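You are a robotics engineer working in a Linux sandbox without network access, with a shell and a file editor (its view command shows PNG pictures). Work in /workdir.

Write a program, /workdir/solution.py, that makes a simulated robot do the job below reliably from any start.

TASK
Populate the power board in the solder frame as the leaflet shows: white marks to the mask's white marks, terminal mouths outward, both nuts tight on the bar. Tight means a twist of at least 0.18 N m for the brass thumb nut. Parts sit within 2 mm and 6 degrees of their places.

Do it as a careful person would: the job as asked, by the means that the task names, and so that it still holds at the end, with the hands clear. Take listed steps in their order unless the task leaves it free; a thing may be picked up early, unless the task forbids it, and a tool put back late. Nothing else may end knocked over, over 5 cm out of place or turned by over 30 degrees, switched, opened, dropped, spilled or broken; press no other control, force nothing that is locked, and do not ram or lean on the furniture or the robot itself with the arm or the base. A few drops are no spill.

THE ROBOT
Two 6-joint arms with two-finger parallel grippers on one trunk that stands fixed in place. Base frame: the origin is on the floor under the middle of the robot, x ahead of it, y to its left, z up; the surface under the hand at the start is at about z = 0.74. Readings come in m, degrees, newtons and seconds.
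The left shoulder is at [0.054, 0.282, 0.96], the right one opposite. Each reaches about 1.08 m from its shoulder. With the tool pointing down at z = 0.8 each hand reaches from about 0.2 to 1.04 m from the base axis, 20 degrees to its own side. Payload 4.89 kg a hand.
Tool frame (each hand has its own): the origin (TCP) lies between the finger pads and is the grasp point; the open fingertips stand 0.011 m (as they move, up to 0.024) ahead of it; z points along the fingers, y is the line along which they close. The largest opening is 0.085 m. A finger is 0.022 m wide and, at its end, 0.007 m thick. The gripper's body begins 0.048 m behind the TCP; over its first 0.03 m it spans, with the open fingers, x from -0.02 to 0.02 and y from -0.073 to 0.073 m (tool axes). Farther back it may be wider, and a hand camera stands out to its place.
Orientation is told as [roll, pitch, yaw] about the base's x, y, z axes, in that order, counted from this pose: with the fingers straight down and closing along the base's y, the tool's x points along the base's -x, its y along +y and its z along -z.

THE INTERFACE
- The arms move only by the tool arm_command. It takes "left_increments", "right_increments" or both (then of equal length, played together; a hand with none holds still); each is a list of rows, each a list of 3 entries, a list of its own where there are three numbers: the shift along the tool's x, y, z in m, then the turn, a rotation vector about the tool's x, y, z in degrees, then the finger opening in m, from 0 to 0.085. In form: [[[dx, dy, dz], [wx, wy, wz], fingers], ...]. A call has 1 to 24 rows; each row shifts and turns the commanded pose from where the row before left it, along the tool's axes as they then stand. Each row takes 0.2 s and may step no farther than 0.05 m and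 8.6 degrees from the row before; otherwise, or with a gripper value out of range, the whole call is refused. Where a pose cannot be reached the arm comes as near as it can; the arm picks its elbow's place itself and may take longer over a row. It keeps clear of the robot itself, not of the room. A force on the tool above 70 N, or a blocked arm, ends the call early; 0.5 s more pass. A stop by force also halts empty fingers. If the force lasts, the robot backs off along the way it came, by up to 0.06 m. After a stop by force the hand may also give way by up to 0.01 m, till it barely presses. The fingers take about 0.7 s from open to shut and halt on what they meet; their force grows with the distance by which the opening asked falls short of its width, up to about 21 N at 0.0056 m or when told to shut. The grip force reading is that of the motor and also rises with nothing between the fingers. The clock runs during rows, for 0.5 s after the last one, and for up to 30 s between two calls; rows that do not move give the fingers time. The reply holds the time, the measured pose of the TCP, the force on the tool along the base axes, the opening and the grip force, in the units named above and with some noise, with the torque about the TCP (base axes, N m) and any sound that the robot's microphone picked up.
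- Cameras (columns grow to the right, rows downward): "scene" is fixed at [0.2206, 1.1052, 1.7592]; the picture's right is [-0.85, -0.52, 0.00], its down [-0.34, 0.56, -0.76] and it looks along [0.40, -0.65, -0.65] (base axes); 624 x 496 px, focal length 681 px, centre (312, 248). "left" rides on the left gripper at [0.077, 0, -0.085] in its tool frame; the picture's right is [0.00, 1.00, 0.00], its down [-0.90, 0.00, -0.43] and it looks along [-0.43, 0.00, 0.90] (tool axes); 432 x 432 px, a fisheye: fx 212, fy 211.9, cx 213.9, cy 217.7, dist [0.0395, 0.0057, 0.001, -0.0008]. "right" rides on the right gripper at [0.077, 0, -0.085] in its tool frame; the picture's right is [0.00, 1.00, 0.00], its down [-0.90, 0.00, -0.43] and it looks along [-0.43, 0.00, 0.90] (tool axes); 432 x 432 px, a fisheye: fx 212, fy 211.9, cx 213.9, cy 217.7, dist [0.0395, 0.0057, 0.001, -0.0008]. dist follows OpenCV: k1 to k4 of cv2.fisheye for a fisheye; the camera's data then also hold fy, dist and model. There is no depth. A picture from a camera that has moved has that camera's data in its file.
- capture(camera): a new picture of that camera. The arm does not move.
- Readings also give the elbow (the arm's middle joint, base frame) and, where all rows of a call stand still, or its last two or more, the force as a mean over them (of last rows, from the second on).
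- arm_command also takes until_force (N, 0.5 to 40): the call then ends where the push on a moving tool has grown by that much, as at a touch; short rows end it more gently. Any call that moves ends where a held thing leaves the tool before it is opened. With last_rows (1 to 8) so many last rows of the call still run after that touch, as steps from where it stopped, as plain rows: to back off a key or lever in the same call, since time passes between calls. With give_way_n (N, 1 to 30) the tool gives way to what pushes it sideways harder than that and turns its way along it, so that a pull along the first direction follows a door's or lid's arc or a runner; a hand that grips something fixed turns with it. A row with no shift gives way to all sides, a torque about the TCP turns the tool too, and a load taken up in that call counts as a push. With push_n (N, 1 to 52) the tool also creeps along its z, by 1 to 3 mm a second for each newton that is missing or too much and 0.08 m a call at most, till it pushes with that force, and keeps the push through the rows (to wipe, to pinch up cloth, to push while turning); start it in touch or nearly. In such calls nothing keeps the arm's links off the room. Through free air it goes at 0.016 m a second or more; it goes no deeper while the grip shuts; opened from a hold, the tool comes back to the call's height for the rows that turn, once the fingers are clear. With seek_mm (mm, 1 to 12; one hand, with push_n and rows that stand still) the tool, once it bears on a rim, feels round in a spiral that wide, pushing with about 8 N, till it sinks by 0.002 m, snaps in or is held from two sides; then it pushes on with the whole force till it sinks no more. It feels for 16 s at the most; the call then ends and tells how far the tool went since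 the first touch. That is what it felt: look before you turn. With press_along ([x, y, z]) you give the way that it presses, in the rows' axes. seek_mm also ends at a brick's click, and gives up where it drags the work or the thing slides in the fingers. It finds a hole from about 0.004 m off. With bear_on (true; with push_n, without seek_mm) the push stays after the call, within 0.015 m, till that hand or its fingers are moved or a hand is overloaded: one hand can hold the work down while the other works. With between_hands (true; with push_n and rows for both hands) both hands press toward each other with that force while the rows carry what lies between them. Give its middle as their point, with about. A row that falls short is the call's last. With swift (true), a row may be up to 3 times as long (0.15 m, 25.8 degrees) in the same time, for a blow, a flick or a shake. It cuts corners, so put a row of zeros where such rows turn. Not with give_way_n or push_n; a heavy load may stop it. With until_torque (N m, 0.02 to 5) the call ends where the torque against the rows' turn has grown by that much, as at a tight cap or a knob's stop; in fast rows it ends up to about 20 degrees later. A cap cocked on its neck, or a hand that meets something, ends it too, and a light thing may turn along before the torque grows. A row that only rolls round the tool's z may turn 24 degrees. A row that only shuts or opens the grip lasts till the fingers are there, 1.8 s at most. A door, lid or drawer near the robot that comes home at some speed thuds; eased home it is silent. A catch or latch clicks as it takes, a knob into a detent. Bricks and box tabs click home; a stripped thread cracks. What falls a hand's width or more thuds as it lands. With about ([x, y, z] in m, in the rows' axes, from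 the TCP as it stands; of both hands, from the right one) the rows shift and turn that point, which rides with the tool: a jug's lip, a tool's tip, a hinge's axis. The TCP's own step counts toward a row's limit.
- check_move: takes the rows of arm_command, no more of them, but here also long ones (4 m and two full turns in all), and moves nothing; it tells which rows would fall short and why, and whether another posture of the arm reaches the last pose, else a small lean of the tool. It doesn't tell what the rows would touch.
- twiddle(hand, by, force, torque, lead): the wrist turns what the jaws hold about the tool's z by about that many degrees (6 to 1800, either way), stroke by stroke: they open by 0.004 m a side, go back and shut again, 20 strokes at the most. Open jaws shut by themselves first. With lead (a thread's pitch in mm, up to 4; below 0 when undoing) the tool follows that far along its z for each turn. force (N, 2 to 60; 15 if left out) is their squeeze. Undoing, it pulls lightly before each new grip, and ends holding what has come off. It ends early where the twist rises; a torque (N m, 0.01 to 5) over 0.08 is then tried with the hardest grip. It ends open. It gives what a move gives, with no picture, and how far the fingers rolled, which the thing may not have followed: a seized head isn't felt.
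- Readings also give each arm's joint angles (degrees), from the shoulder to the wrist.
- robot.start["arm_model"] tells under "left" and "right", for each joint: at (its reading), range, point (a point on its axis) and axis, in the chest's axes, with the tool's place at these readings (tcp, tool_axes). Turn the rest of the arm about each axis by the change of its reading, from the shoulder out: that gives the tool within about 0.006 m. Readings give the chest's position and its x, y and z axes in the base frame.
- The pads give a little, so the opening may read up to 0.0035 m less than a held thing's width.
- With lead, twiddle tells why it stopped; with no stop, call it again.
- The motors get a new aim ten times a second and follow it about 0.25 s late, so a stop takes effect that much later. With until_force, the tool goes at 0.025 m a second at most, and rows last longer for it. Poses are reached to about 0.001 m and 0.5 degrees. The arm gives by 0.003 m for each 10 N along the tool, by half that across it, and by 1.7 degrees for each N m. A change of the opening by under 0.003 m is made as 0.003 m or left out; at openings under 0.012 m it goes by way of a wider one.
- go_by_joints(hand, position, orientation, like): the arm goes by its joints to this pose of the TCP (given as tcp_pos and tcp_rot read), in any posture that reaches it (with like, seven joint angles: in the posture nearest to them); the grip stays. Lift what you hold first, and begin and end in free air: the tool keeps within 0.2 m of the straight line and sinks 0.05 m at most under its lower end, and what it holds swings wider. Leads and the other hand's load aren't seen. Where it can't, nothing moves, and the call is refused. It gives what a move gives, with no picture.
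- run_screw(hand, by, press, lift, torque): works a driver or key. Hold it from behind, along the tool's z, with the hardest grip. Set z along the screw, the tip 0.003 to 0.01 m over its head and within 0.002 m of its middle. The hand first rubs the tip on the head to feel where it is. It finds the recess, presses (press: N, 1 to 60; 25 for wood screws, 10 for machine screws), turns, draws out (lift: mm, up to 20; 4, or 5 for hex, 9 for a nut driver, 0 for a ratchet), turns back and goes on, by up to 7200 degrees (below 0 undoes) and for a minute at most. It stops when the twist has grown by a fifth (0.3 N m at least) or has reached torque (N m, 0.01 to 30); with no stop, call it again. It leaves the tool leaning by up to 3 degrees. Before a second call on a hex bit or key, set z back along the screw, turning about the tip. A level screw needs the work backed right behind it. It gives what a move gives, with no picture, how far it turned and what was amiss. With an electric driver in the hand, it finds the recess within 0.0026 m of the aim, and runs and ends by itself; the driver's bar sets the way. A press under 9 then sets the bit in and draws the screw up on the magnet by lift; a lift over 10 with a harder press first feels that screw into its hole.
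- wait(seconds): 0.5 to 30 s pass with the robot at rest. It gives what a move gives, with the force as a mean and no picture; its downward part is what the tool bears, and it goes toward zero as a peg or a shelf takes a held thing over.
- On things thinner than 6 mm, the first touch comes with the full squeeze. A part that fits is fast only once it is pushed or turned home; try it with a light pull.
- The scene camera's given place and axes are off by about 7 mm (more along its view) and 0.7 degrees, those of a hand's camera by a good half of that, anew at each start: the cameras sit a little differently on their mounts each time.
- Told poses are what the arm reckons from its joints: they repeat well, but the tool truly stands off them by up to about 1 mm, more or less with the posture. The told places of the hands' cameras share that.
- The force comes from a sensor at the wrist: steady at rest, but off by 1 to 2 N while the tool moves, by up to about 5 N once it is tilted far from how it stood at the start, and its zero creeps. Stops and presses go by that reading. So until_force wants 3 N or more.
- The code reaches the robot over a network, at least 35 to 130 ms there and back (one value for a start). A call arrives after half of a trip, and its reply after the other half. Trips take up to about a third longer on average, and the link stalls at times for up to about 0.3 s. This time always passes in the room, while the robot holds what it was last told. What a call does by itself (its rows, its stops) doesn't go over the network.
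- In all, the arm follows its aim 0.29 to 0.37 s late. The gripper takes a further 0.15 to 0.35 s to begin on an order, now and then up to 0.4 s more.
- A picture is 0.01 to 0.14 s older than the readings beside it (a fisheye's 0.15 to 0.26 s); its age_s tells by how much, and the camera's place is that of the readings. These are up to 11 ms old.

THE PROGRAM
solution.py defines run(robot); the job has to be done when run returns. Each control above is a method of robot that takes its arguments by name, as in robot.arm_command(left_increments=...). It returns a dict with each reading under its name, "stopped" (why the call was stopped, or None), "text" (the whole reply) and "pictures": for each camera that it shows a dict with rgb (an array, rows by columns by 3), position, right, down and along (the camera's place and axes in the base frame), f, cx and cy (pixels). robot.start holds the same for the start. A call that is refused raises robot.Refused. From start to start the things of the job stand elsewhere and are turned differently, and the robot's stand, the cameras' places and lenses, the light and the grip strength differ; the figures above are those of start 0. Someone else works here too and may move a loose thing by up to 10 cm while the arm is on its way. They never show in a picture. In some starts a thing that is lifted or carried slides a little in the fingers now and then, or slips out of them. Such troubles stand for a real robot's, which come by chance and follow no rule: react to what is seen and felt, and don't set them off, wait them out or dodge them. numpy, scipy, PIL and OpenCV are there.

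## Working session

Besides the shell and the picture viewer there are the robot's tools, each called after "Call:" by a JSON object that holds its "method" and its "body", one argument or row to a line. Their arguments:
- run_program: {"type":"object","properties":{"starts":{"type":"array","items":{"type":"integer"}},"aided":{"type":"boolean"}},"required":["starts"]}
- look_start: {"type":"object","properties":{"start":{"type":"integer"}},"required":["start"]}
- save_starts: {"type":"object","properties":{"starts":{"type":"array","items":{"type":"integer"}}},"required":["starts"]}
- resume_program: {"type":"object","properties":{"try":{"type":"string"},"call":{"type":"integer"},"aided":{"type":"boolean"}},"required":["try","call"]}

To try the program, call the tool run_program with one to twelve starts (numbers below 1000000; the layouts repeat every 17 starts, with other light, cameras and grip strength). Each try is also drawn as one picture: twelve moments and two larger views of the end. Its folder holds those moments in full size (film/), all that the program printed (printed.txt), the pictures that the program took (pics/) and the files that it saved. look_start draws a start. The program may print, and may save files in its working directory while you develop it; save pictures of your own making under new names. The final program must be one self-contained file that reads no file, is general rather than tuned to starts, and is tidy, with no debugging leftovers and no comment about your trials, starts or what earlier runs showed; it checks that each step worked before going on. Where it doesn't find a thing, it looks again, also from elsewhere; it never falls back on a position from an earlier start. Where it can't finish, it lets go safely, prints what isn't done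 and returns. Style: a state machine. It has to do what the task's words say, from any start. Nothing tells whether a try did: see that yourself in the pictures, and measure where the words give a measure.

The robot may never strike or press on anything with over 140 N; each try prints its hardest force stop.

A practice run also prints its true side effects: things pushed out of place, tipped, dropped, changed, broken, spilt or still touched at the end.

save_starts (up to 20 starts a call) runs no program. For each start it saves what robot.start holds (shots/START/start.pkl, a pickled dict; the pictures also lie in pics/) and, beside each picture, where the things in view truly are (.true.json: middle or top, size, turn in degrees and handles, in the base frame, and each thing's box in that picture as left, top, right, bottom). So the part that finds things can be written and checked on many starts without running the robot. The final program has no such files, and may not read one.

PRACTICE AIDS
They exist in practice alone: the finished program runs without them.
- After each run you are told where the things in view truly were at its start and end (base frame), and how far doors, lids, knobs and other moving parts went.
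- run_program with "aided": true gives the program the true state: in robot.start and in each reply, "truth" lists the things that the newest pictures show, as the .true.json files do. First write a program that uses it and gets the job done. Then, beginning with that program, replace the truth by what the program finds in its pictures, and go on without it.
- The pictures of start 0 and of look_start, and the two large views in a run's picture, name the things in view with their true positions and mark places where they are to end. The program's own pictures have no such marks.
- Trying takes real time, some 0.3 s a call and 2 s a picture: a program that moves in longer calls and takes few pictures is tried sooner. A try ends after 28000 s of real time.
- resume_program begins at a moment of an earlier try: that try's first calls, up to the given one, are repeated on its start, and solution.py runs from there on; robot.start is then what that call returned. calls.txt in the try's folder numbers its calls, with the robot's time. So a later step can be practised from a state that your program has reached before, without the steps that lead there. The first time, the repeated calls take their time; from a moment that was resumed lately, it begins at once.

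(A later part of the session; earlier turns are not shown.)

View /workdir/v/a.png

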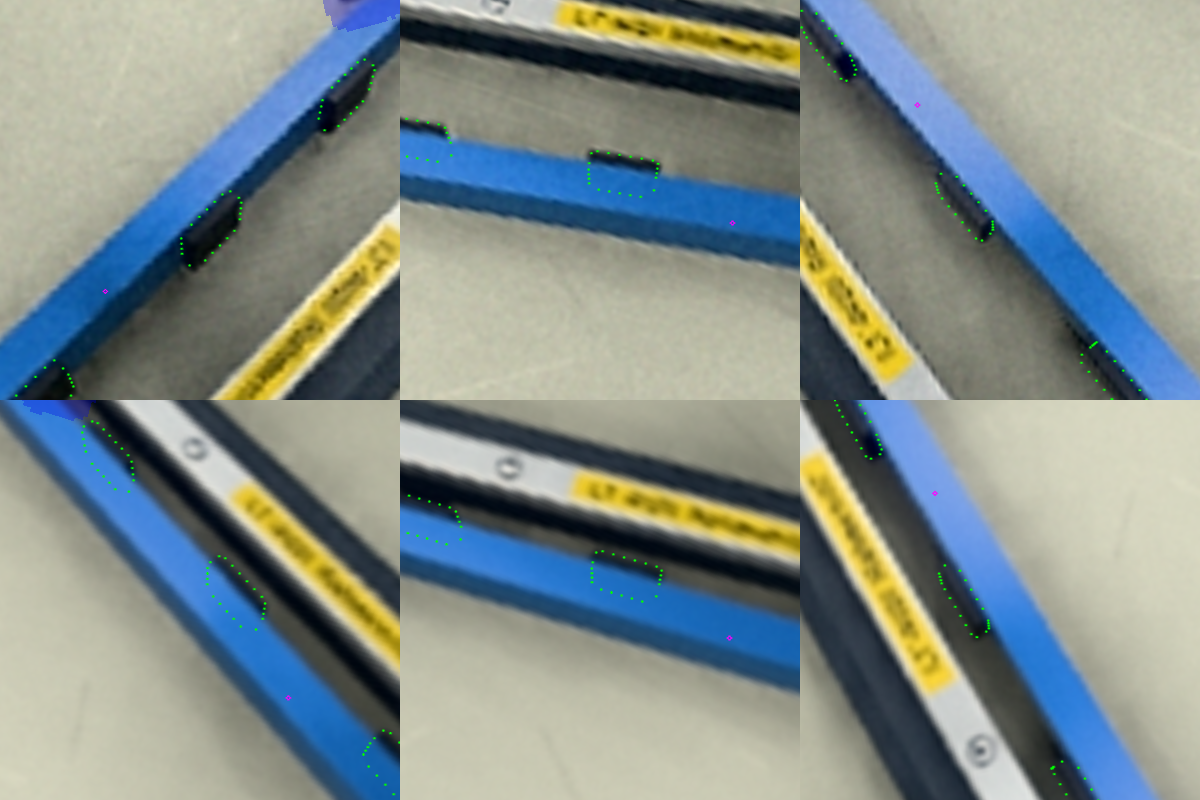

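```bash
cd /workdir && wc -l src/*.py && cat dev/cfg.py && cat src/d_kinds.py
```

```text
    85 src/a_geometry.py
    78 src/b_robot_model.py
   251 src/c_fitting.py
   271 src/d_kinds.py
   227 src/e_finding.py
   360 src/f_world.py
   234 src/g_arm.py
   422 src/h_grips.py
   636 src/i_job.py
  2564 total
CROPS=True
SKIP=12
DROP={'bar':0.7}; ROWS=1; TIMES=4
def FIRST(j,G):
    j.todo[:]=[s for s in j.todo if s.kind is G['BAR']]
STOP=lambda j,name,rob: j.setbacks>12 or rob.clock>600


# ---------------------------------------------------------------- what the things look like (sizes in mm)

LEAD = 4.5
WHITE, DARK = (1, 1, 1), (-1, -1, -1)
HALF_TURNS = [np.eye(4), turn(Z, 180), turn(X, 180), turn(Y, 180)]
BOX_RESTS = [np.eye(4), turn(X, 90), turn(Y, 90)]


def brick(width, depth, height, at=(0, 0, 0)):
    return block((-width / 2, width / 2), (-depth / 2, depth / 2), (-height / 2, height / 2)) + at


def slab(width, depth, z0, z1, at=(0, 0)):
    return brick(width, depth, z1 - z0, (*at, (z0 + z1) / 2))


class Cue:
    """A sign of how a thing is turned: some spots are lighter than others by about step (below 0: are not)."""

    def __init__(self, light, dark, normal, step=60.0, image="light", slack=-0.2):
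        self.light, self.dark = np.array(light) * MM, np.array(dark) * MM
        self.normal, self.step, self.image, self.slack = np.array(normal, float), step, image, slack
        self.middle = self.light.mean(0)

    def judge(self, views, T):
        """For a stack of poses: near 1 where the sign shows, below 0 where it should show and does not."""
        total, weights = 0.0, 0.25
        for view in views:
            ray = view.eye - T[:, :3, :3] @ self.middle - T[:, :3, 3]
            weight = np.clip(np.sum(unit(ray) * (T[:, :3, :3] @ self.normal), 1) + self.slack, 0, 0.5)
            weight *= np.minimum(0.16 / np.linalg.norm(ray, axis=1), 1.2) ** 2
            levels = []
            for spots in (self.light, self.dark):
                uv = view.project(spots @ T[:, :3, :3].transpose(0, 2, 1) + T[:, None, :3, 3])
                clear = view.clear(uv)
                weight = weight * np.clip(2 * clear.mean(1) - 1, 0, 1)
                levels.append(np.sum(view.read(view.map(self.image), uv) * clear, 1) / np.maximum(clear.sum(1), 1))
            rise = (levels[0] - levels[1]) / self.step
            total = total + weight * (np.clip(rise if self.step > 0 else 0.8 - abs(rise), -0.3, 1.3) - 0.3)
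            weights = weights + weight
        return total / weights


class Stripe:
    """A white stripe on a round thing, about its -x: on a ring of spots it spans half degrees to either side."""

    STEP = 3
    TURNS = [flip @ turn(Z, angle) for flip in HALF_TURNS[::2] for angle in range(0, 360, 3)]

    def __init__(self, radius, heights, half, on_top=False):
        outward = around(np.arange(180.0, 540, self.STEP))[:, None]
        self.spots = (outward * radius + np.array(heights)[:, None] * Z) * MM
        self.normals, self.half = outward * 0 + Z if on_top else outward, round(half / self.STEP)

    def judge(self, views, T):
        """Like a cue's, for a pose in all TURNS."""
        return np.concatenate([self.votes(views, base) for base in T[::len(self.spots)]])

    def votes(self, views, T):
        def ahead(values, steps):
            return np.array([np.roll(values, -k) for k in steps])

        spots, total, weights = put(T, self.spots), 0.0, 0.25
        for view in views:
            uv, ray = view.project(spots), view.eye - spots
            clear = view.clear(uv)
            light = np.sum(view.read(view.map("light"), uv) * clear, 1) / np.maximum(clear.sum(1), 1)
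            seen = np.mean(clear * np.clip(np.sum(unit(ray) * (self.normals @ T[:3, :3].T), 2) - 0.45, 0, 0.4), 1)
            seen *= min(0.16 / np.linalg.norm(ray.mean((0, 1))), 1.2) ** 2
            for side in (1, -1):
                within, beyond = (side * (self.half + way * np.arange(1, 5)) for way in (-1, 1))
                rise = np.log(ahead(light, within).mean(0) + 15) - np.log(ahead(light, beyond).mean(0) + 15)
                weight = ahead(seen, np.r_[within[:2], beyond[:2]]).min(0) * (ahead(seen, [within[3], beyond[3]]).min(0) > 0)
                total, weights = total + weight * (np.clip(rise / 1.1, -0.3, 1.8) - 0.3), weights + weight
            dark = ahead(seen * np.clip((70 - light) / 30, 0, 1), range(2 - self.half, self.half - 1)).mean(0)
            total, weights = total - 2 * dark, weights + dark
        return total / weights


class Border:
    """A straight border of white print: its ends, the way out of the white, and its face's normal."""

    def __init__(self, start, end, outward, normal):
        self.points, self.outward, self.normal = np.linspace(start, end, 16) * MM, outward, normal
        self.slack, self.steepest = ((-1, -0.5, 0, 0.5, 1), 0.3) if normal[2] else ((0,), 0.5)

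    def contrast(self, view, T):
        """For a stack of poses: from 0 to 1, how sharply the picture steps from white to dark along the border."""
        def pixels(step):
            return view.project((self.points + step * self.outward) @ T[:, :3, :3].transpose(0, 2, 1) + T[:, None, :3, 3])

        uv, light = pixels(0.0), view.map("light")
        along = unit(uv[:, -1:] - uv[:, :1])
        out = along[..., ::-1] * [1, -1]
        out = out * np.sign(np.sum(out * (pixels(MM) - uv), -1, keepdims=True))
        ray = unit(view.eye - T[:, :3, :3] @ self.points.mean(0) - T[:, :3, 3])
        seen = view.clear(uv) * np.clip((np.sum(ray * (T[:, :3, :3] @ self.normal), 1) - self.steepest) * 12, 0, 1)[:, None]
        deep = view.read(light, pixels(-1.8 * MM))
        rises = [np.minimum(view.read(light, uv + (k - 0.8) * out), 1.3 * deep) - view.read(light, uv + (k + 0.8) * out)
                 for k in self.slack]
        return np.max([np.mean(seen * np.sqrt(np.clip(rise - 8, 0, 150) / 150), 1) for rise in rises], 0)


def lead_cue(leads, bottom):
    on = np.array([[x, y, bottom - z] for x, y in leads for z in (2.0, 2.8, 3.6)])
    return Cue(on, np.vstack([on + 3.5 * X, on - 3.5 * X]), -Z, 25.0, "ridge", 0.25)


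def band_cue(width, depth, top):
    across = np.linspace(-0.35, 0.35, 5) * depth
    return Cue(block(np.array([2.2, 3.8]) - width / 2, across, [top]),
               block([7.6 - width / 2, width / 2 - 1.8], across, [top]), Z, 0.7, "shade")


class Kind:
    """A sort of thing.

    solids: its convex pieces, with their shades; edges: what shows in a picture;
    colour: its colour names; pale: those of its print and its glints;
    turns: the turns that keep its outline, told apart by the cues; rests: how it may lie on a table;
    borders: the print that tells a round thing's turn more finely;
    faces: for each closing direction of a grip, the solid that the pads bear on (ends: the same for top and leads);
    alike: the turns about its upright axis that make no difference.
    """

    def __init__(self, name, colour, solids, edges=None, cues=(), turns=HALF_TURNS[:2], rests=BOX_RESTS[:1],
                 faces=(), leads=(), borders=(), pale="", alike=(0,), shades=None):
        self.name, self.colour, self.cues, self.rests = name, colour, cues, rests
        self.printed = " ".join([colour] + [word + "?" for word in pale.split()])
        self.shades = shades or [colour.split()[0]] * len(solids)
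        self.solids = [solid * MM for solid in solids]
        self.edges, self.borders = edges or [Body(solid) for solid in solids], list(borders)
        self.turns, self.alike, self.leads = np.array(turns), alike, leads
        self.faces = [(around(angle), solid * MM) for angle, solid in faces]
        corners = np.vstack(self.solids)
        self.bottom, self.top = corners[:, 2].min(), corners[:, 2].max()
        tips = [[x * MM, y * MM, self.bottom - LEAD * MM] for x, y in leads]
        self.corners, self.tips = np.vstack([corners] + tips), np.reshape(tips, (-1, 3))
        self.radius = np.linalg.norm(self.corners[:, :2], axis=1).max()
        self.round = len(faces) > 2
        self.ends = [(Z, self.corners)] if tips and cues else []


def box_part(name, colour, size, leads, cues, turns=HALF_TURNS, **more):
    body = brick(*size)
    return Kind(name, colour, [body], [Body(brick(*(np.array(size) - 0.4)))], cues + [lead_cue(leads, -size[2] / 2)],
                turns, BOX_RESTS, [(0, body), (90, body)], leads, **more)


def can_part(name, colour, diameter, height, pitch):
    r, h = diameter / 2, height / 2
    body, leads = drum(r, -h, h, 48), [(-pitch, 0), (pitch, 0)]
    cues = [Stripe(r, np.linspace(6.5 - h, h - 2.5, 9), 30), Stripe(0.78 * r, [h], 42, True), lead_cue(leads, -h)]
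    borders = [Border(around(180.0 + 30 * s) * r + (6 - h) * Z, around(180.0 + 30 * s) * r + (h - 2) * Z,
                      around(180.0 + 120 * s), around(180.0 + 30 * s)) for s in (1, -1)]
    borders.append(Border((-0.58 * r, -0.6 * r, h), (-0.58 * r, 0.6 * r, h), X, Z))
    return Kind(name, colour, [body], [Body(drum(r - 0.15, 0.1 - h, h - 0.1, 48))], cues, Stripe.TURNS, BOX_RESTS[:2],
                [(angle, body) for angle in range(0, 180, 15)], leads, borders, pale="white black")


def choke_part():
    base = slab(26, 17, -15.25, -6.25)
    ring = np.vstack([around(np.arange(0, 360, 12))[:, [0, 2, 1]] * (7.8 + 4.7 * np.cos(a)) + [0, 4.7 * np.sin(a), 2.75]
                      for a in np.radians(np.arange(-90, 91, 30))])
    disc = drum(12.5, -5, 5)[:, [0, 2, 1]] + [0, 0, 2.75]
    rests = [np.eye(4), turn(X, 102), turn(X, -102), turn(Y, 90), turn(Y, -90)]
    return Kind("choke", "black coil", [base, disc], [Body(base), Body(ring)], turns=HALF_TURNS[:1],
                rests=rests, faces=[(0, base), (90, disc)], leads=block((-8, 8), (-5, 5), [0])[:, :2],
                pale="orange green", alike=(0, 180))


def terminal_part():
    poles = np.array([-7.5, 0, 7.5])
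    cues = [Cue(block(poles, (-1.6, 1.6), [11]), np.vstack([block(poles, (-4.8, 4.8), [11]),
                block((-3.75, 3.75), (-2.6, 2.6), [11])]), Z, 0.25, "shade")]
    cues += [Cue(block(poles, [7.5 * side], (-4, 8)), block(poles, [7.5 * side], (2, 3.5)), side * Y, -0.5 * side, "shade")
             for side in (1, -1)]
    return box_part("terminal", "grey", (24, 15, 22), [(x, 2.5) for x in poles], cues,
                    [turn(Y, a) @ T for a in (0, 90) for T in HALF_TURNS])


def nut_part():
    head = drum(13, -5, 5)
    cues = [Cue(drum(4.6, z, z, 4), [[0, 0, z]], np.sign(z) * Z, 1.0, "brass") for z in (5, -11)]
    return Kind("nut", "brass", [head, drum(6, -11, -5)], [Body(drum(12.8, -5, 5))], cues, HALF_TURNS[::2],
                [turn(X, angle) for angle in (0, 180, 90, 55)], [(angle, head) for angle in range(0, 180, 30)],
                alike=range(0, 360, 30))


BIG = can_part("large capacitor", "black", 25, 35, 5)
PURPLE = can_part("purple capacitor", "purple", 18, 27, 3.75)
CHOKE, TERMINAL, NUT = choke_part(), terminal_part(), nut_part()
RELAY = box_part("relay", "black", (29, 14, 22), block((-10.6, 4, 10.5), (-3.8, 3.8), [0])[:, :2],
                 [band_cue(29, 14, 11)], pale="white")
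TRANSFORMER = box_part("transformer", "blue", (33, 28, 27), [(-10, -10), (-10, 10), (7, -10), (7, 10)],
                       [band_cue(33, 28, 13.5)], [turn(X, a) @ T for a in (0, 90) for T in HALF_TURNS], pale="white")
FILM = box_part("film capacitor", "red", (27, 12, 22), [(-11, 0), (11, 0)],
                [Cue(block(range(-8, 9, 2), [6 * s], (1.5, 2.8)), block(range(-8, 9, 2), [6 * s], (-1.5, -2.8)),
                     s * Y, 35.0) for s in (1, -1)], pale="pink white", alike=(0, 180))
PARTS = {CHOKE: 1, BIG: 2, FILM: 2, TRANSFORMER: 1, PURPLE: 2, TERMINAL: 2, RELAY: 2, NUT: 2}

# The frame's axes: x along its length, y away from the posts, z up from the table.
LEDGE, BOARD_TOP, PLATE_TOP, MASK_TOP, SHOULDER, BAR_TOP, STUD_TOP = 8.4, 10.0, 13.0, 18.0, 37.3, 47.3, 59.0
PITCH, THREAD = 1.0 * MM, 6.2 * MM
POSTS = [(-128, -44), (128, -44)]
PINS = [(-107.6, 36), (107.6, 36)]
HEAT_SINK = (0, 44)

# The leaflet's step, the part, the middle of its window, and the turn that brings mark to mark or mouth outward.
WINDOWS = [(4, CHOKE, (43, 43), 0), (4, BIG, (-43, 43), 90), (4, BIG, (-80, 43), 90),
           (5, FILM, (80, 43), 0), (5, FILM, (-30, 0), 90), (5, TRANSFORMER, (-70, 0), 0),
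           (6, PURPLE, (38, 0), 180), (6, PURPLE, (76, 0), 90),
           (7, TERMINAL, (-75, -44), 0), (7, TERMINAL, (75, -44), 0), (7, RELAY, (-26, -44), 0), (7, RELAY, (26, -44), 0)]


def window_outline(kind, at, yaw):
    width, depth = np.ptp(kind.solids[0][:, :2], axis=0) / MM + 0.6
    return circle(width, at) if kind.round else oblong(*((depth, width) if yaw % 180 else (width, depth)), at)


def frame_kind():
    posts = [drum(7.5, PLATE_TOP, SHOULDER, 24, at) for at in POSTS]
    solids = []
    for x, y, top in ((96, 60, LEDGE), (101, 65, PLATE_TOP)):
        solids += [slab(142 - x, 148, 0, top, ((142 + x) / 2 * s, 0)) for s in (1, -1)]
        solids += [slab(284, 74 - y, 0, top, (0, (74 + y) / 2 * s)) for s in (1, -1)]
    solids += [slab(284, 10, 0, 19, (0, 79 * s)) for s in (1, -1)] + posts
    solids += [drum(2.6, SHOULDER, STUD_TOP, 8, at) for at in POSTS] + [drum(2, PLATE_TOP, 25, 8, at) for at in PINS]
    edges = [Rim(oblong(192, 120), [(0, 3), (0, 8)], DARK, hole=True)]
    edges += [Rim(oblong(284, 10, (0, 79 * s)), [(0, 19)], WHITE) for s in (1, -1)] + [Body(post) for post in posts]
    label = np.arange(-28, 29, 4)
    cues = [Cue(block(label, [79], [19]), block(label, [-79], [19]), Z),
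            Cue(block((-128, 128), (-47, -41), [SHOULDER]), block((-128, 128), (47, 41), [SHOULDER]), Z)]
    return Kind("frame", "slate", solids, edges, cues, shades=["black grey"] * len(solids))


def board_kind():
    sink = slab(34, 20, 1.6, 33.6, HEAT_SINK)
    spots = block((-12, -6, 0, 6, 12), (40, 44, 48), [12])
    return Kind("board", "green", [slab(200, 128, 0, 1.6), sink],
                [Rim(oblong(200, 128), [(0, 1.6), (0, 0)], None), Body(sink, DARK, 1.5)],
                [Cue(spots * [1, -1, 1], spots, Z, 30.0)], faces=[(0, sink), (90, sink)], shades=["green", "black grey"])


def mask_kind():
    knob = drum(10, 15, 35)
    edges = [Rim(oblong(230, 136), [(0, 5), (0, 0)], (1, 0, -1)), Body(knob, DARK, 1.2)]
    edges += [Rim(window_outline(*window[1:]), [(0, 2.6), (0, 0)], (1, 0, -1), hole=True) for window in WINDOWS]
    label = block(np.arange(-22, 23, 4), (-64.5, -59.5), [5])
    return Kind("mask", "orange", [slab(230, 136, 0, 5), knob], edges, [Cue(label, label * [1, -1, 1], Z)],
                faces=[(angle, knob) for angle in range(0, 180, 15)], shades=["orange", "black"])


def bar_kind():
    body, pads, middle = brick(274, 16, 10), np.array([-75, -26, 26, 75]), brick(40, 16, 10)
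    cues = [Cue(block((-119, 119), (-2, 2), [z]), block((-128, 128), (-1, 1), [z]), np.sign(z) * Z, 1.2, "blue")
            for z in (5, -5)]
    cues.append(Cue(block(np.r_[pads - 3, pads + 3], [0], [-7.5]), block((-95, -50, 0, 50, 95), [0], [-7.5]), -Z,
                    1.2, "black", 0.5))
    kind = Kind("bar", "blue", [body] + [slab(15, 12, -9, -5, (x, 0)) for x in pads], [Body(body, step=1.5)], cues,
                HALF_TURNS[::2], BOX_RESTS[:2], [(90, middle)], alike=(0, 180), shades=["blue"] + ["black"] * 4)
    kind.ends = [(Z, middle * MM)]
    return kind


FRAME, BOARD, MASK, BAR = frame_kind(), board_kind(), mask_kind(), bar_kind()
FOAM = Kind("foam", "pink", [slab(178, 116, 0, 11)], [Rim(oblong(170, 108), [(0, 11)], (0, -1, 0))],
            turns=HALF_TURNS[:1])
LEAFLET_WIDTH, LEAFLET_HEIGHT, LEAFLET_RUN = 427, 260, 150
```

```bash
cd /workdir && cat src/e_finding.py && cat /tmp/t6.py
```

```text
# ---------------------------------------------------------------- finding things in pictures

CHART_CORNER, CHART_STEP, CHART_SHAPE = np.array([0.48, -0.72]), 0.002, (400, 780)
CHART_GRID = (np.stack(np.indices(CHART_SHAPE), -1) * CHART_STEP + CHART_CORNER).astype(np.float32)


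def chart_points(height):
    return np.dstack([CHART_GRID, np.zeros(CHART_SHAPE, np.float32) + np.float32(TABLE + height)])


def chart_cells(points):
    """The (row, column) of the table chart under each point."""
    cells = np.round((np.asarray(points)[..., :2] - CHART_CORNER) / CHART_STEP).astype(int)
    return tuple(np.clip(cells[..., i], 0, CHART_SHAPE[i] - 1) for i in (0, 1))


def chart(views, height, colour, flattest=0.55):
    """The evidence for a colour at some height over the table, from all views; steep views count most."""
    points = chart_points(height)
    total, weights = np.zeros(CHART_SHAPE, np.float32), np.full(CHART_SHAPE, 2e-3, np.float32)
    for view in views:
        near = np.argwhere(unit(view.eye - points[::4, ::4])[..., 2] > flattest) * 4
        if len(near):
            part = tuple(slice(near[:, i].min(), near[:, i].max() + 1) for i in (0, 1))
            uv = view.project(points[part])
            weight = view.clear(uv) * np.maximum(unit(view.eye - points[part])[..., 2] - flattest, 0) ** 2
            weights[part] += weight
            total[part] += weight * view.read(view.map(colour), uv)
    return total / weights


def paint(image, T, corners, value=1.0, margin=0.0):
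    """Fill the outline of a convex body, seen from above, into a chart."""
    cells = ((put(T, corners)[:, :2] - CHART_CORNER) / CHART_STEP)[:, ::-1]
    rim = [np.round(cells[hull_order(cells)] * 8).astype(np.int32)]
    cv2.fillPoly(image, rim, value, shift=3)
    if margin:
        cv2.polylines(image, rim, True, value, int(2 * margin / CHART_STEP) + 1, shift=3)


def disc(radius):
    return cv2.getStructuringElement(cv2.MORPH_ELLIPSE, (2 * int(round(radius / CHART_STEP)) + 1,) * 2)


def match_shape(evidence, filled, empty, yaws):
    """The level pose at which some solids best cover the evidence and others stay off it, and how well (up to 1)."""
    half = 2 * int(np.abs(np.vstack(empty)[:, :2]).max() / CHART_STEP * 0.72) + 1
    middle = CHART_CORNER + (half - 0.5) * CHART_STEP

    def coarse(image):
        return cv2.resize(image, None, fx=0.5, fy=0.5, interpolation=cv2.INTER_AREA)

    best, evidence = (None, -9.0), coarse(evidence)
    for yaw in yaws:
        shapes = np.zeros((2, 2 * half, 2 * half), np.float32)
        for shape, solids in zip(shapes, (filled, empty)):
            for solid in solids:
                paint(shape, flat(*middle, 0, yaw), solid)
        on, off = coarse(shapes[0]), coarse(np.maximum(shapes[1] - shapes[0], 0))
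        score = cv2.filter2D(evidence, -1, 0.65 * on / on.sum() - 0.35 * off / off.sum(), borderType=cv2.BORDER_CONSTANT)
        cell = np.unravel_index(np.argmax(score), score.shape)
        if score[cell] > best[1]:
            best = (flat(*(CHART_CORNER + (2 * np.array(cell) + 0.5) * CHART_STEP), TABLE, yaw), score[cell])
    return best


def match_flat(kind, evidence):
    """Where a large flat thing (its first solids) lies on a chart of its colour, but for a half turn."""
    wider = [solid + np.sign(solid - solid.mean(0)) * 0.012 for solid in kind.solids[:4]]
    T, score = match_shape(evidence, kind.solids[:4], wider, np.arange(0, 180, 3))
    return shift(0, 0, -kind.bottom) @ T, score


def nudged(T, x):
    """The pose, shifted and turned about its own origin by a small step along the outer axes."""
    return pose(twist(x)[:3, :3] @ T[:3, :3], T[:3, 3] + x[:3])


def refine(kind, T, views, play, lean, reaches_px=(4, 3, 2, 1.5)):
    """Fit a pose to the edges, free by about play (m) along and lean (rad) about the base's axes."""
    spread = np.r_[np.broadcast_to(play, 3), np.broadcast_to(lean, 3)]
    x, share = fit_outline(views, kind.edges, lambda x, k: nudged(T, x), spread, reaches_px)
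    return nudged(T, x), share


def orient(kind, T, views, trust=0.0):
    """Of the poses with this outline, the one that the cues speak for, and by how much over any unlike one."""
    if not kind.cues:
        return T, 9.0
    poses = T @ kind.turns
    alike = np.array([turn(Z, yaw)[:3, :3] for yaw in kind.alike])

    def nearness(P):
        traces = np.einsum("kij,nij->kn", P[:3, :3] @ alike, poses[:, :3, :3]).max(0)
        return np.maximum(1 - np.arccos(np.clip((traces - 1) / 2, -1, 1)) / 0.7, 0)

    votes = sum(cue.judge(views, poses) for cue in kind.cues) + trust * nearness(T) - 1e-3 * (np.arange(len(poses)) > 0)
    best = poses[np.argmax(votes)]
    lead = votes.max() - votes[nearness(best) == 0].max()
    if kind.borders:
        yaws = np.arange(-28, 28.5)
        best, turns = T if trust and angle_between(best, T) < 32 else best, np.array([turn(Z, yaw) for yaw in yaws])
        contrast = sum(border.contrast(view, poses) for view in views
                       for poses in [refine(kind, best, [view], 0.15 * MM, 1e-4, (2, 1.5))[0] @ turns]
                       for border in kind.borders)
        best = best @ turns[np.argmax(np.convolve(contrast, [0.25, 0.5, 0.25], "same") - 0.08 * (yaws / 12) ** 2)]
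    return best, lead


def inside(corners, points, margin=0.0):
    planes = ConvexHull(corners).equations
    near = ((points >= corners.min(0) - margin) & (points <= corners.max(0) + margin)).all(-1)
    near[near] = (points[near] @ planes[:, :-1].T + planes[:, -1]).max(-1) <= margin
    return near


VOXEL = 1.5 * MM


@lru_cache
def postures_of(kind):
    """The ways a part may lie or lean: rotations, leans, the origin's height, and voxels just in and outside it."""
    cloud = np.random.default_rng(0).uniform(-0.026, 0.026, (20000, 3))
    depth = [np.any([inside(solid, cloud, margin * MM) for solid in kind.solids], 0) for margin in (-3, -1, 2, 4)]
    tips = [(0, 0)] + [(lean, way) for lean in (14, 28) for way in range(0, 360, 60)]
    ways = [(turn(Z, yaw) @ turn(around(float(way)), lean) @ rest, lean) for rest in kind.rests
            for yaw in range(0, 1 if kind.round and abs(rest[2, 2]) > 0.99 else 180 if kind.cues else 360, 15)
            for lean, way in tips]
    probes = [np.array([np.round(put(R, points) / VOXEL) for R, _ in ways], np.int32)
              for points in (cloud[depth[1] & ~depth[0]][:70], cloud[depth[3] & ~depth[2]][:50])]
    heights = np.array([-put(R, np.vstack(kind.solids))[:, 2].min() for R, _ in ways])
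    return [R for R, _ in ways], np.array([lean for _, lean in ways]), heights, *probes


class Fill:
    """How well a part, in each of its postures, fills the space near a point that has its colour in all views."""

    def __init__(self, kind, views, near, floor, ground):
        self.kind, self.views, self.floor, self.ground = kind, views, floor, ground
        self.corner, shape = np.r_[near[:2] - 0.042, TABLE - 0.012], (58, 58, int((ground + 0.066) / VOXEL) + 2)
        voxels = (np.stack(np.indices(shape), -1) * VOXEL + self.corner).reshape(shape[0], -1, 3).astype(np.float32)
        total, seen, least = 0.0, 0.3, np.where(voxels[..., 2] < TABLE + floor, -1, 1)
        for view in views:
            uv = view.project(voxels)
            value, clear = view.read(view.map(kind.printed), uv), view.clear(uv)
            total, seen, least = total + value * clear, seen + clear, np.minimum(least, np.where(clear, value, 1))
        self.fill, self.spill = (total / seen).ravel().astype(np.float32), least.ravel().astype(np.float32)
        self.strides = np.array([shape[1] * shape[2], shape[2], 1], np.int32)
        self.area = block(*[range(20, 38, 2)] * 2, range(shape[2])).astype(np.int32)
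        self.rotations, self.leans, self.heights, self.within, self.without = postures_of(kind)

    def best_place(self, k, cells, low, high):
        """The score and the pose at the best of these cells for posture k, its foot between two heights."""
        lift = self.corner[2] + cells[:, 2] * VOXEL - TABLE - self.heights[k]
        cells = cells[(lift > low - VOXEL / 2) & (lift <= high + VOXEL / 2)]
        if not len(cells):
            return -9.0, np.eye(4)
        start = (cells @ self.strides)[:, None]
        score = (self.fill.take(start + self.within[k] @ self.strides, mode="clip").mean(1)
                 - 0.5 * self.spill.take(start + self.without[k] @ self.strides, mode="clip").mean(1))
        at = self.corner + cells[np.argmax(score)] * VOXEL
        at[2] = TABLE + self.heights[k] + low if low == high else at[2]
        return score.max() - 0.002 * self.leans[k], shift(at) @ self.rotations[k]

    def best_few(self, poses, shifts, count):
        """Of these poses, each with its best shift: the unlike ones whose outlines suit the pictures best."""
        scores = np.array([likeness(self.kind, T, self.views, shifts).mean(0) for T in poses])
        chosen = []
        for k in np.argsort(-scores.max(1)):
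            T = shift(shifts[np.argmax(scores[k])]) @ poses[k]
            if len(chosen) < count and all(outline_gap(self.kind, T, other) > 0.0028 for other in chosen):
                chosen.append(T)
        return chosen

    def resting(self):
        """Rough poses at which the part lies flat on the floor or on the ground beside it, or stands on its leads."""
        kind, floors = self.kind, (self.floor, self.ground)[:1 + (self.ground > self.floor + 0.004)]
        rests = list(product(floors, kind.rests)) + [(self.floor + LEAD * MM, kind.rests[0])] * (not kind.round)
        poses = [self.best_place(k, self.area, height, height)[1] for k in np.flatnonzero(self.leans == 0)
                 for height, rest in rests if np.allclose(self.rotations[k][2], rest[2])]
        return self.best_few(poses, block(*[range(-3, 4)] * 2, [0]) * VOXEL, 4)

    def leaning(self):
        """Rough poses at which the part may lean on something as high as the ground."""
        span = (-0.0015, self.ground + 0.006)
        T = max((self.best_place(k, self.area, *span) for k in np.flatnonzero(self.leans == 0)), key=itemgetter(0))[1]
        cells = (np.round((T[:3, 3] - self.corner) / VOXEL) + block(*[range(-3, 4)] * 3)).astype(np.int32)
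        places = sorted((self.best_place(k, cells, *span) for k in range(len(self.leans))), key=itemgetter(0))
        return self.best_few([T for _, T in places[-60:]], block(*[range(-1, 2)] * 3) * VOXEL, 4)


def outline_gap(kind, A, B, ways=unit(np.random.default_rng(1).normal(size=(60, 3)))):
    """How far apart the surfaces of a part at two poses lie at most."""
    a, b = ((put(T, np.vstack(kind.solids)) @ ways.T).max(0) for T in (A, B))
    return abs(a - b).max()


def likeness(kind, T, views, shifts=0 * Z):
    """For each view (and each shift of the part), from -1 to 1: does its colour fill its outline and end there?"""
    hull, marks = Body(np.vstack([edge.corners for edge in kind.edges]) / MM, step=2.0), []
    for view in views:
        points, _, outward = hull.edges(put(inv(T), view.eye))
        rings = np.stack([points * 0.3, points * 0.65, points - 1.5 * MM * outward, points + 2.2 * MM * outward])
        uv = view.project(put(T, rings) + shifts[..., None, None, :])
        value, clear = view.read(view.map(kind.printed), uv), view.clear(uv)
        marks.append(np.sum(value * clear * [[0.15], [0.2], [0.3], [-0.35]], (-2, -1))
                     / len(points) / np.maximum(clear.mean((-2, -1)), 0.5))
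    return np.array(marks)


def locate_part(kind, views_at, near, floor, ground):
    """The best pose of a part of this kind near a point, and its merit (above 1 for a good fit).

    views_at(point) gives the views with all that may hide a thing at that point marked as blocked.
    """
    def fit(T, bonus, *freedom):
        views = views_at(T[:3, 3])
        T, share = refine(kind, T, views, *freedom)
        return T, share + bonus + likeness(kind, T, views).mean()

    fill = Fill(kind, views_at(near + (ground - floor) * Z), near, floor, ground)
    fits = [fit(T, 0.1, (0.002, 0.002, 0.0002), (0.005, 0.005, 0.12)) for T in fill.resting()]
    if 0.6 < max(merit for _, merit in fits) < 1.65:
        fits += [fit(T, 0.0, 0.002, 0.12, (3, 2, 1.5)) for T in fill.leaning()]
    return max(fits, key=itemgetter(1))
exec(open('/workdir/dev/harness.py').read()); LOG[0]=io.StringIO()
import glob
g=grips_of(BAR,False); _print(len(g.tools),np.unique(g.widths))
for rd in sorted(glob.glob('/workdir/runs/03[4-7]*')+glob.glob('/workdir/runs/02[13]*')):
    rd=rd.split('/')[-1]
    calls=None; done=0
    for k,s,b in stream(f'/workdir/runs/{rd}/snaps.pkl'):
        if s!='look': continue
        try: j=loads(b,None)
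        except Exception as e: break
        if j.thing.kind is not BAR: continue
        if done>=(1 if '037_start36' not in rd else 9): break
        done+=1
        if calls is None: calls={k_:(name,kw,r) for k_,name,kw,r in stream(f'/workdir/runs/{rd}/calls.pkl')}
        views=[]
        for n in range(k+1,k+9):
            if len(views)<3 and calls[n][0]=='capture':
                side=calls[n][1]['camera']; a=j.arms[side]; a.robot=Rec(None,n-1,{0:calls[min(calls)],n:calls[n]}); a.note(calls[n-1][2]); a.partner.T=a.partner.rest
                views.append(a.look())
        t=j.thing; t.T=t.T@shift(0,0,0.005); LOG[0]=io.StringIO()
        share=j.world.fit_loose(t,views); T,lead=orient(BAR,t.T,views,0.2)
        tr=[x for x in (calls[n][2].get('truth') or calls[n-1][2].get('truth') or calls[n-2][2].get('truth') or []) if 'down bar' in x['name']]
        _print(rd,k,'%.2f'%share,mm(T[:3,3]).round(),T[:3,2].round(2),'lead %.2f'%lead,re.findall(r'sits bar (\S+)',LOG[0].getvalue()) if (re:=__import__('re')) else 0,
           [np.round([c.judge(views,T@r@BAR.turns).max() for c in BAR.cues],2) for r in BAR.rests], tr and (tr[0]['tilt'],))
```

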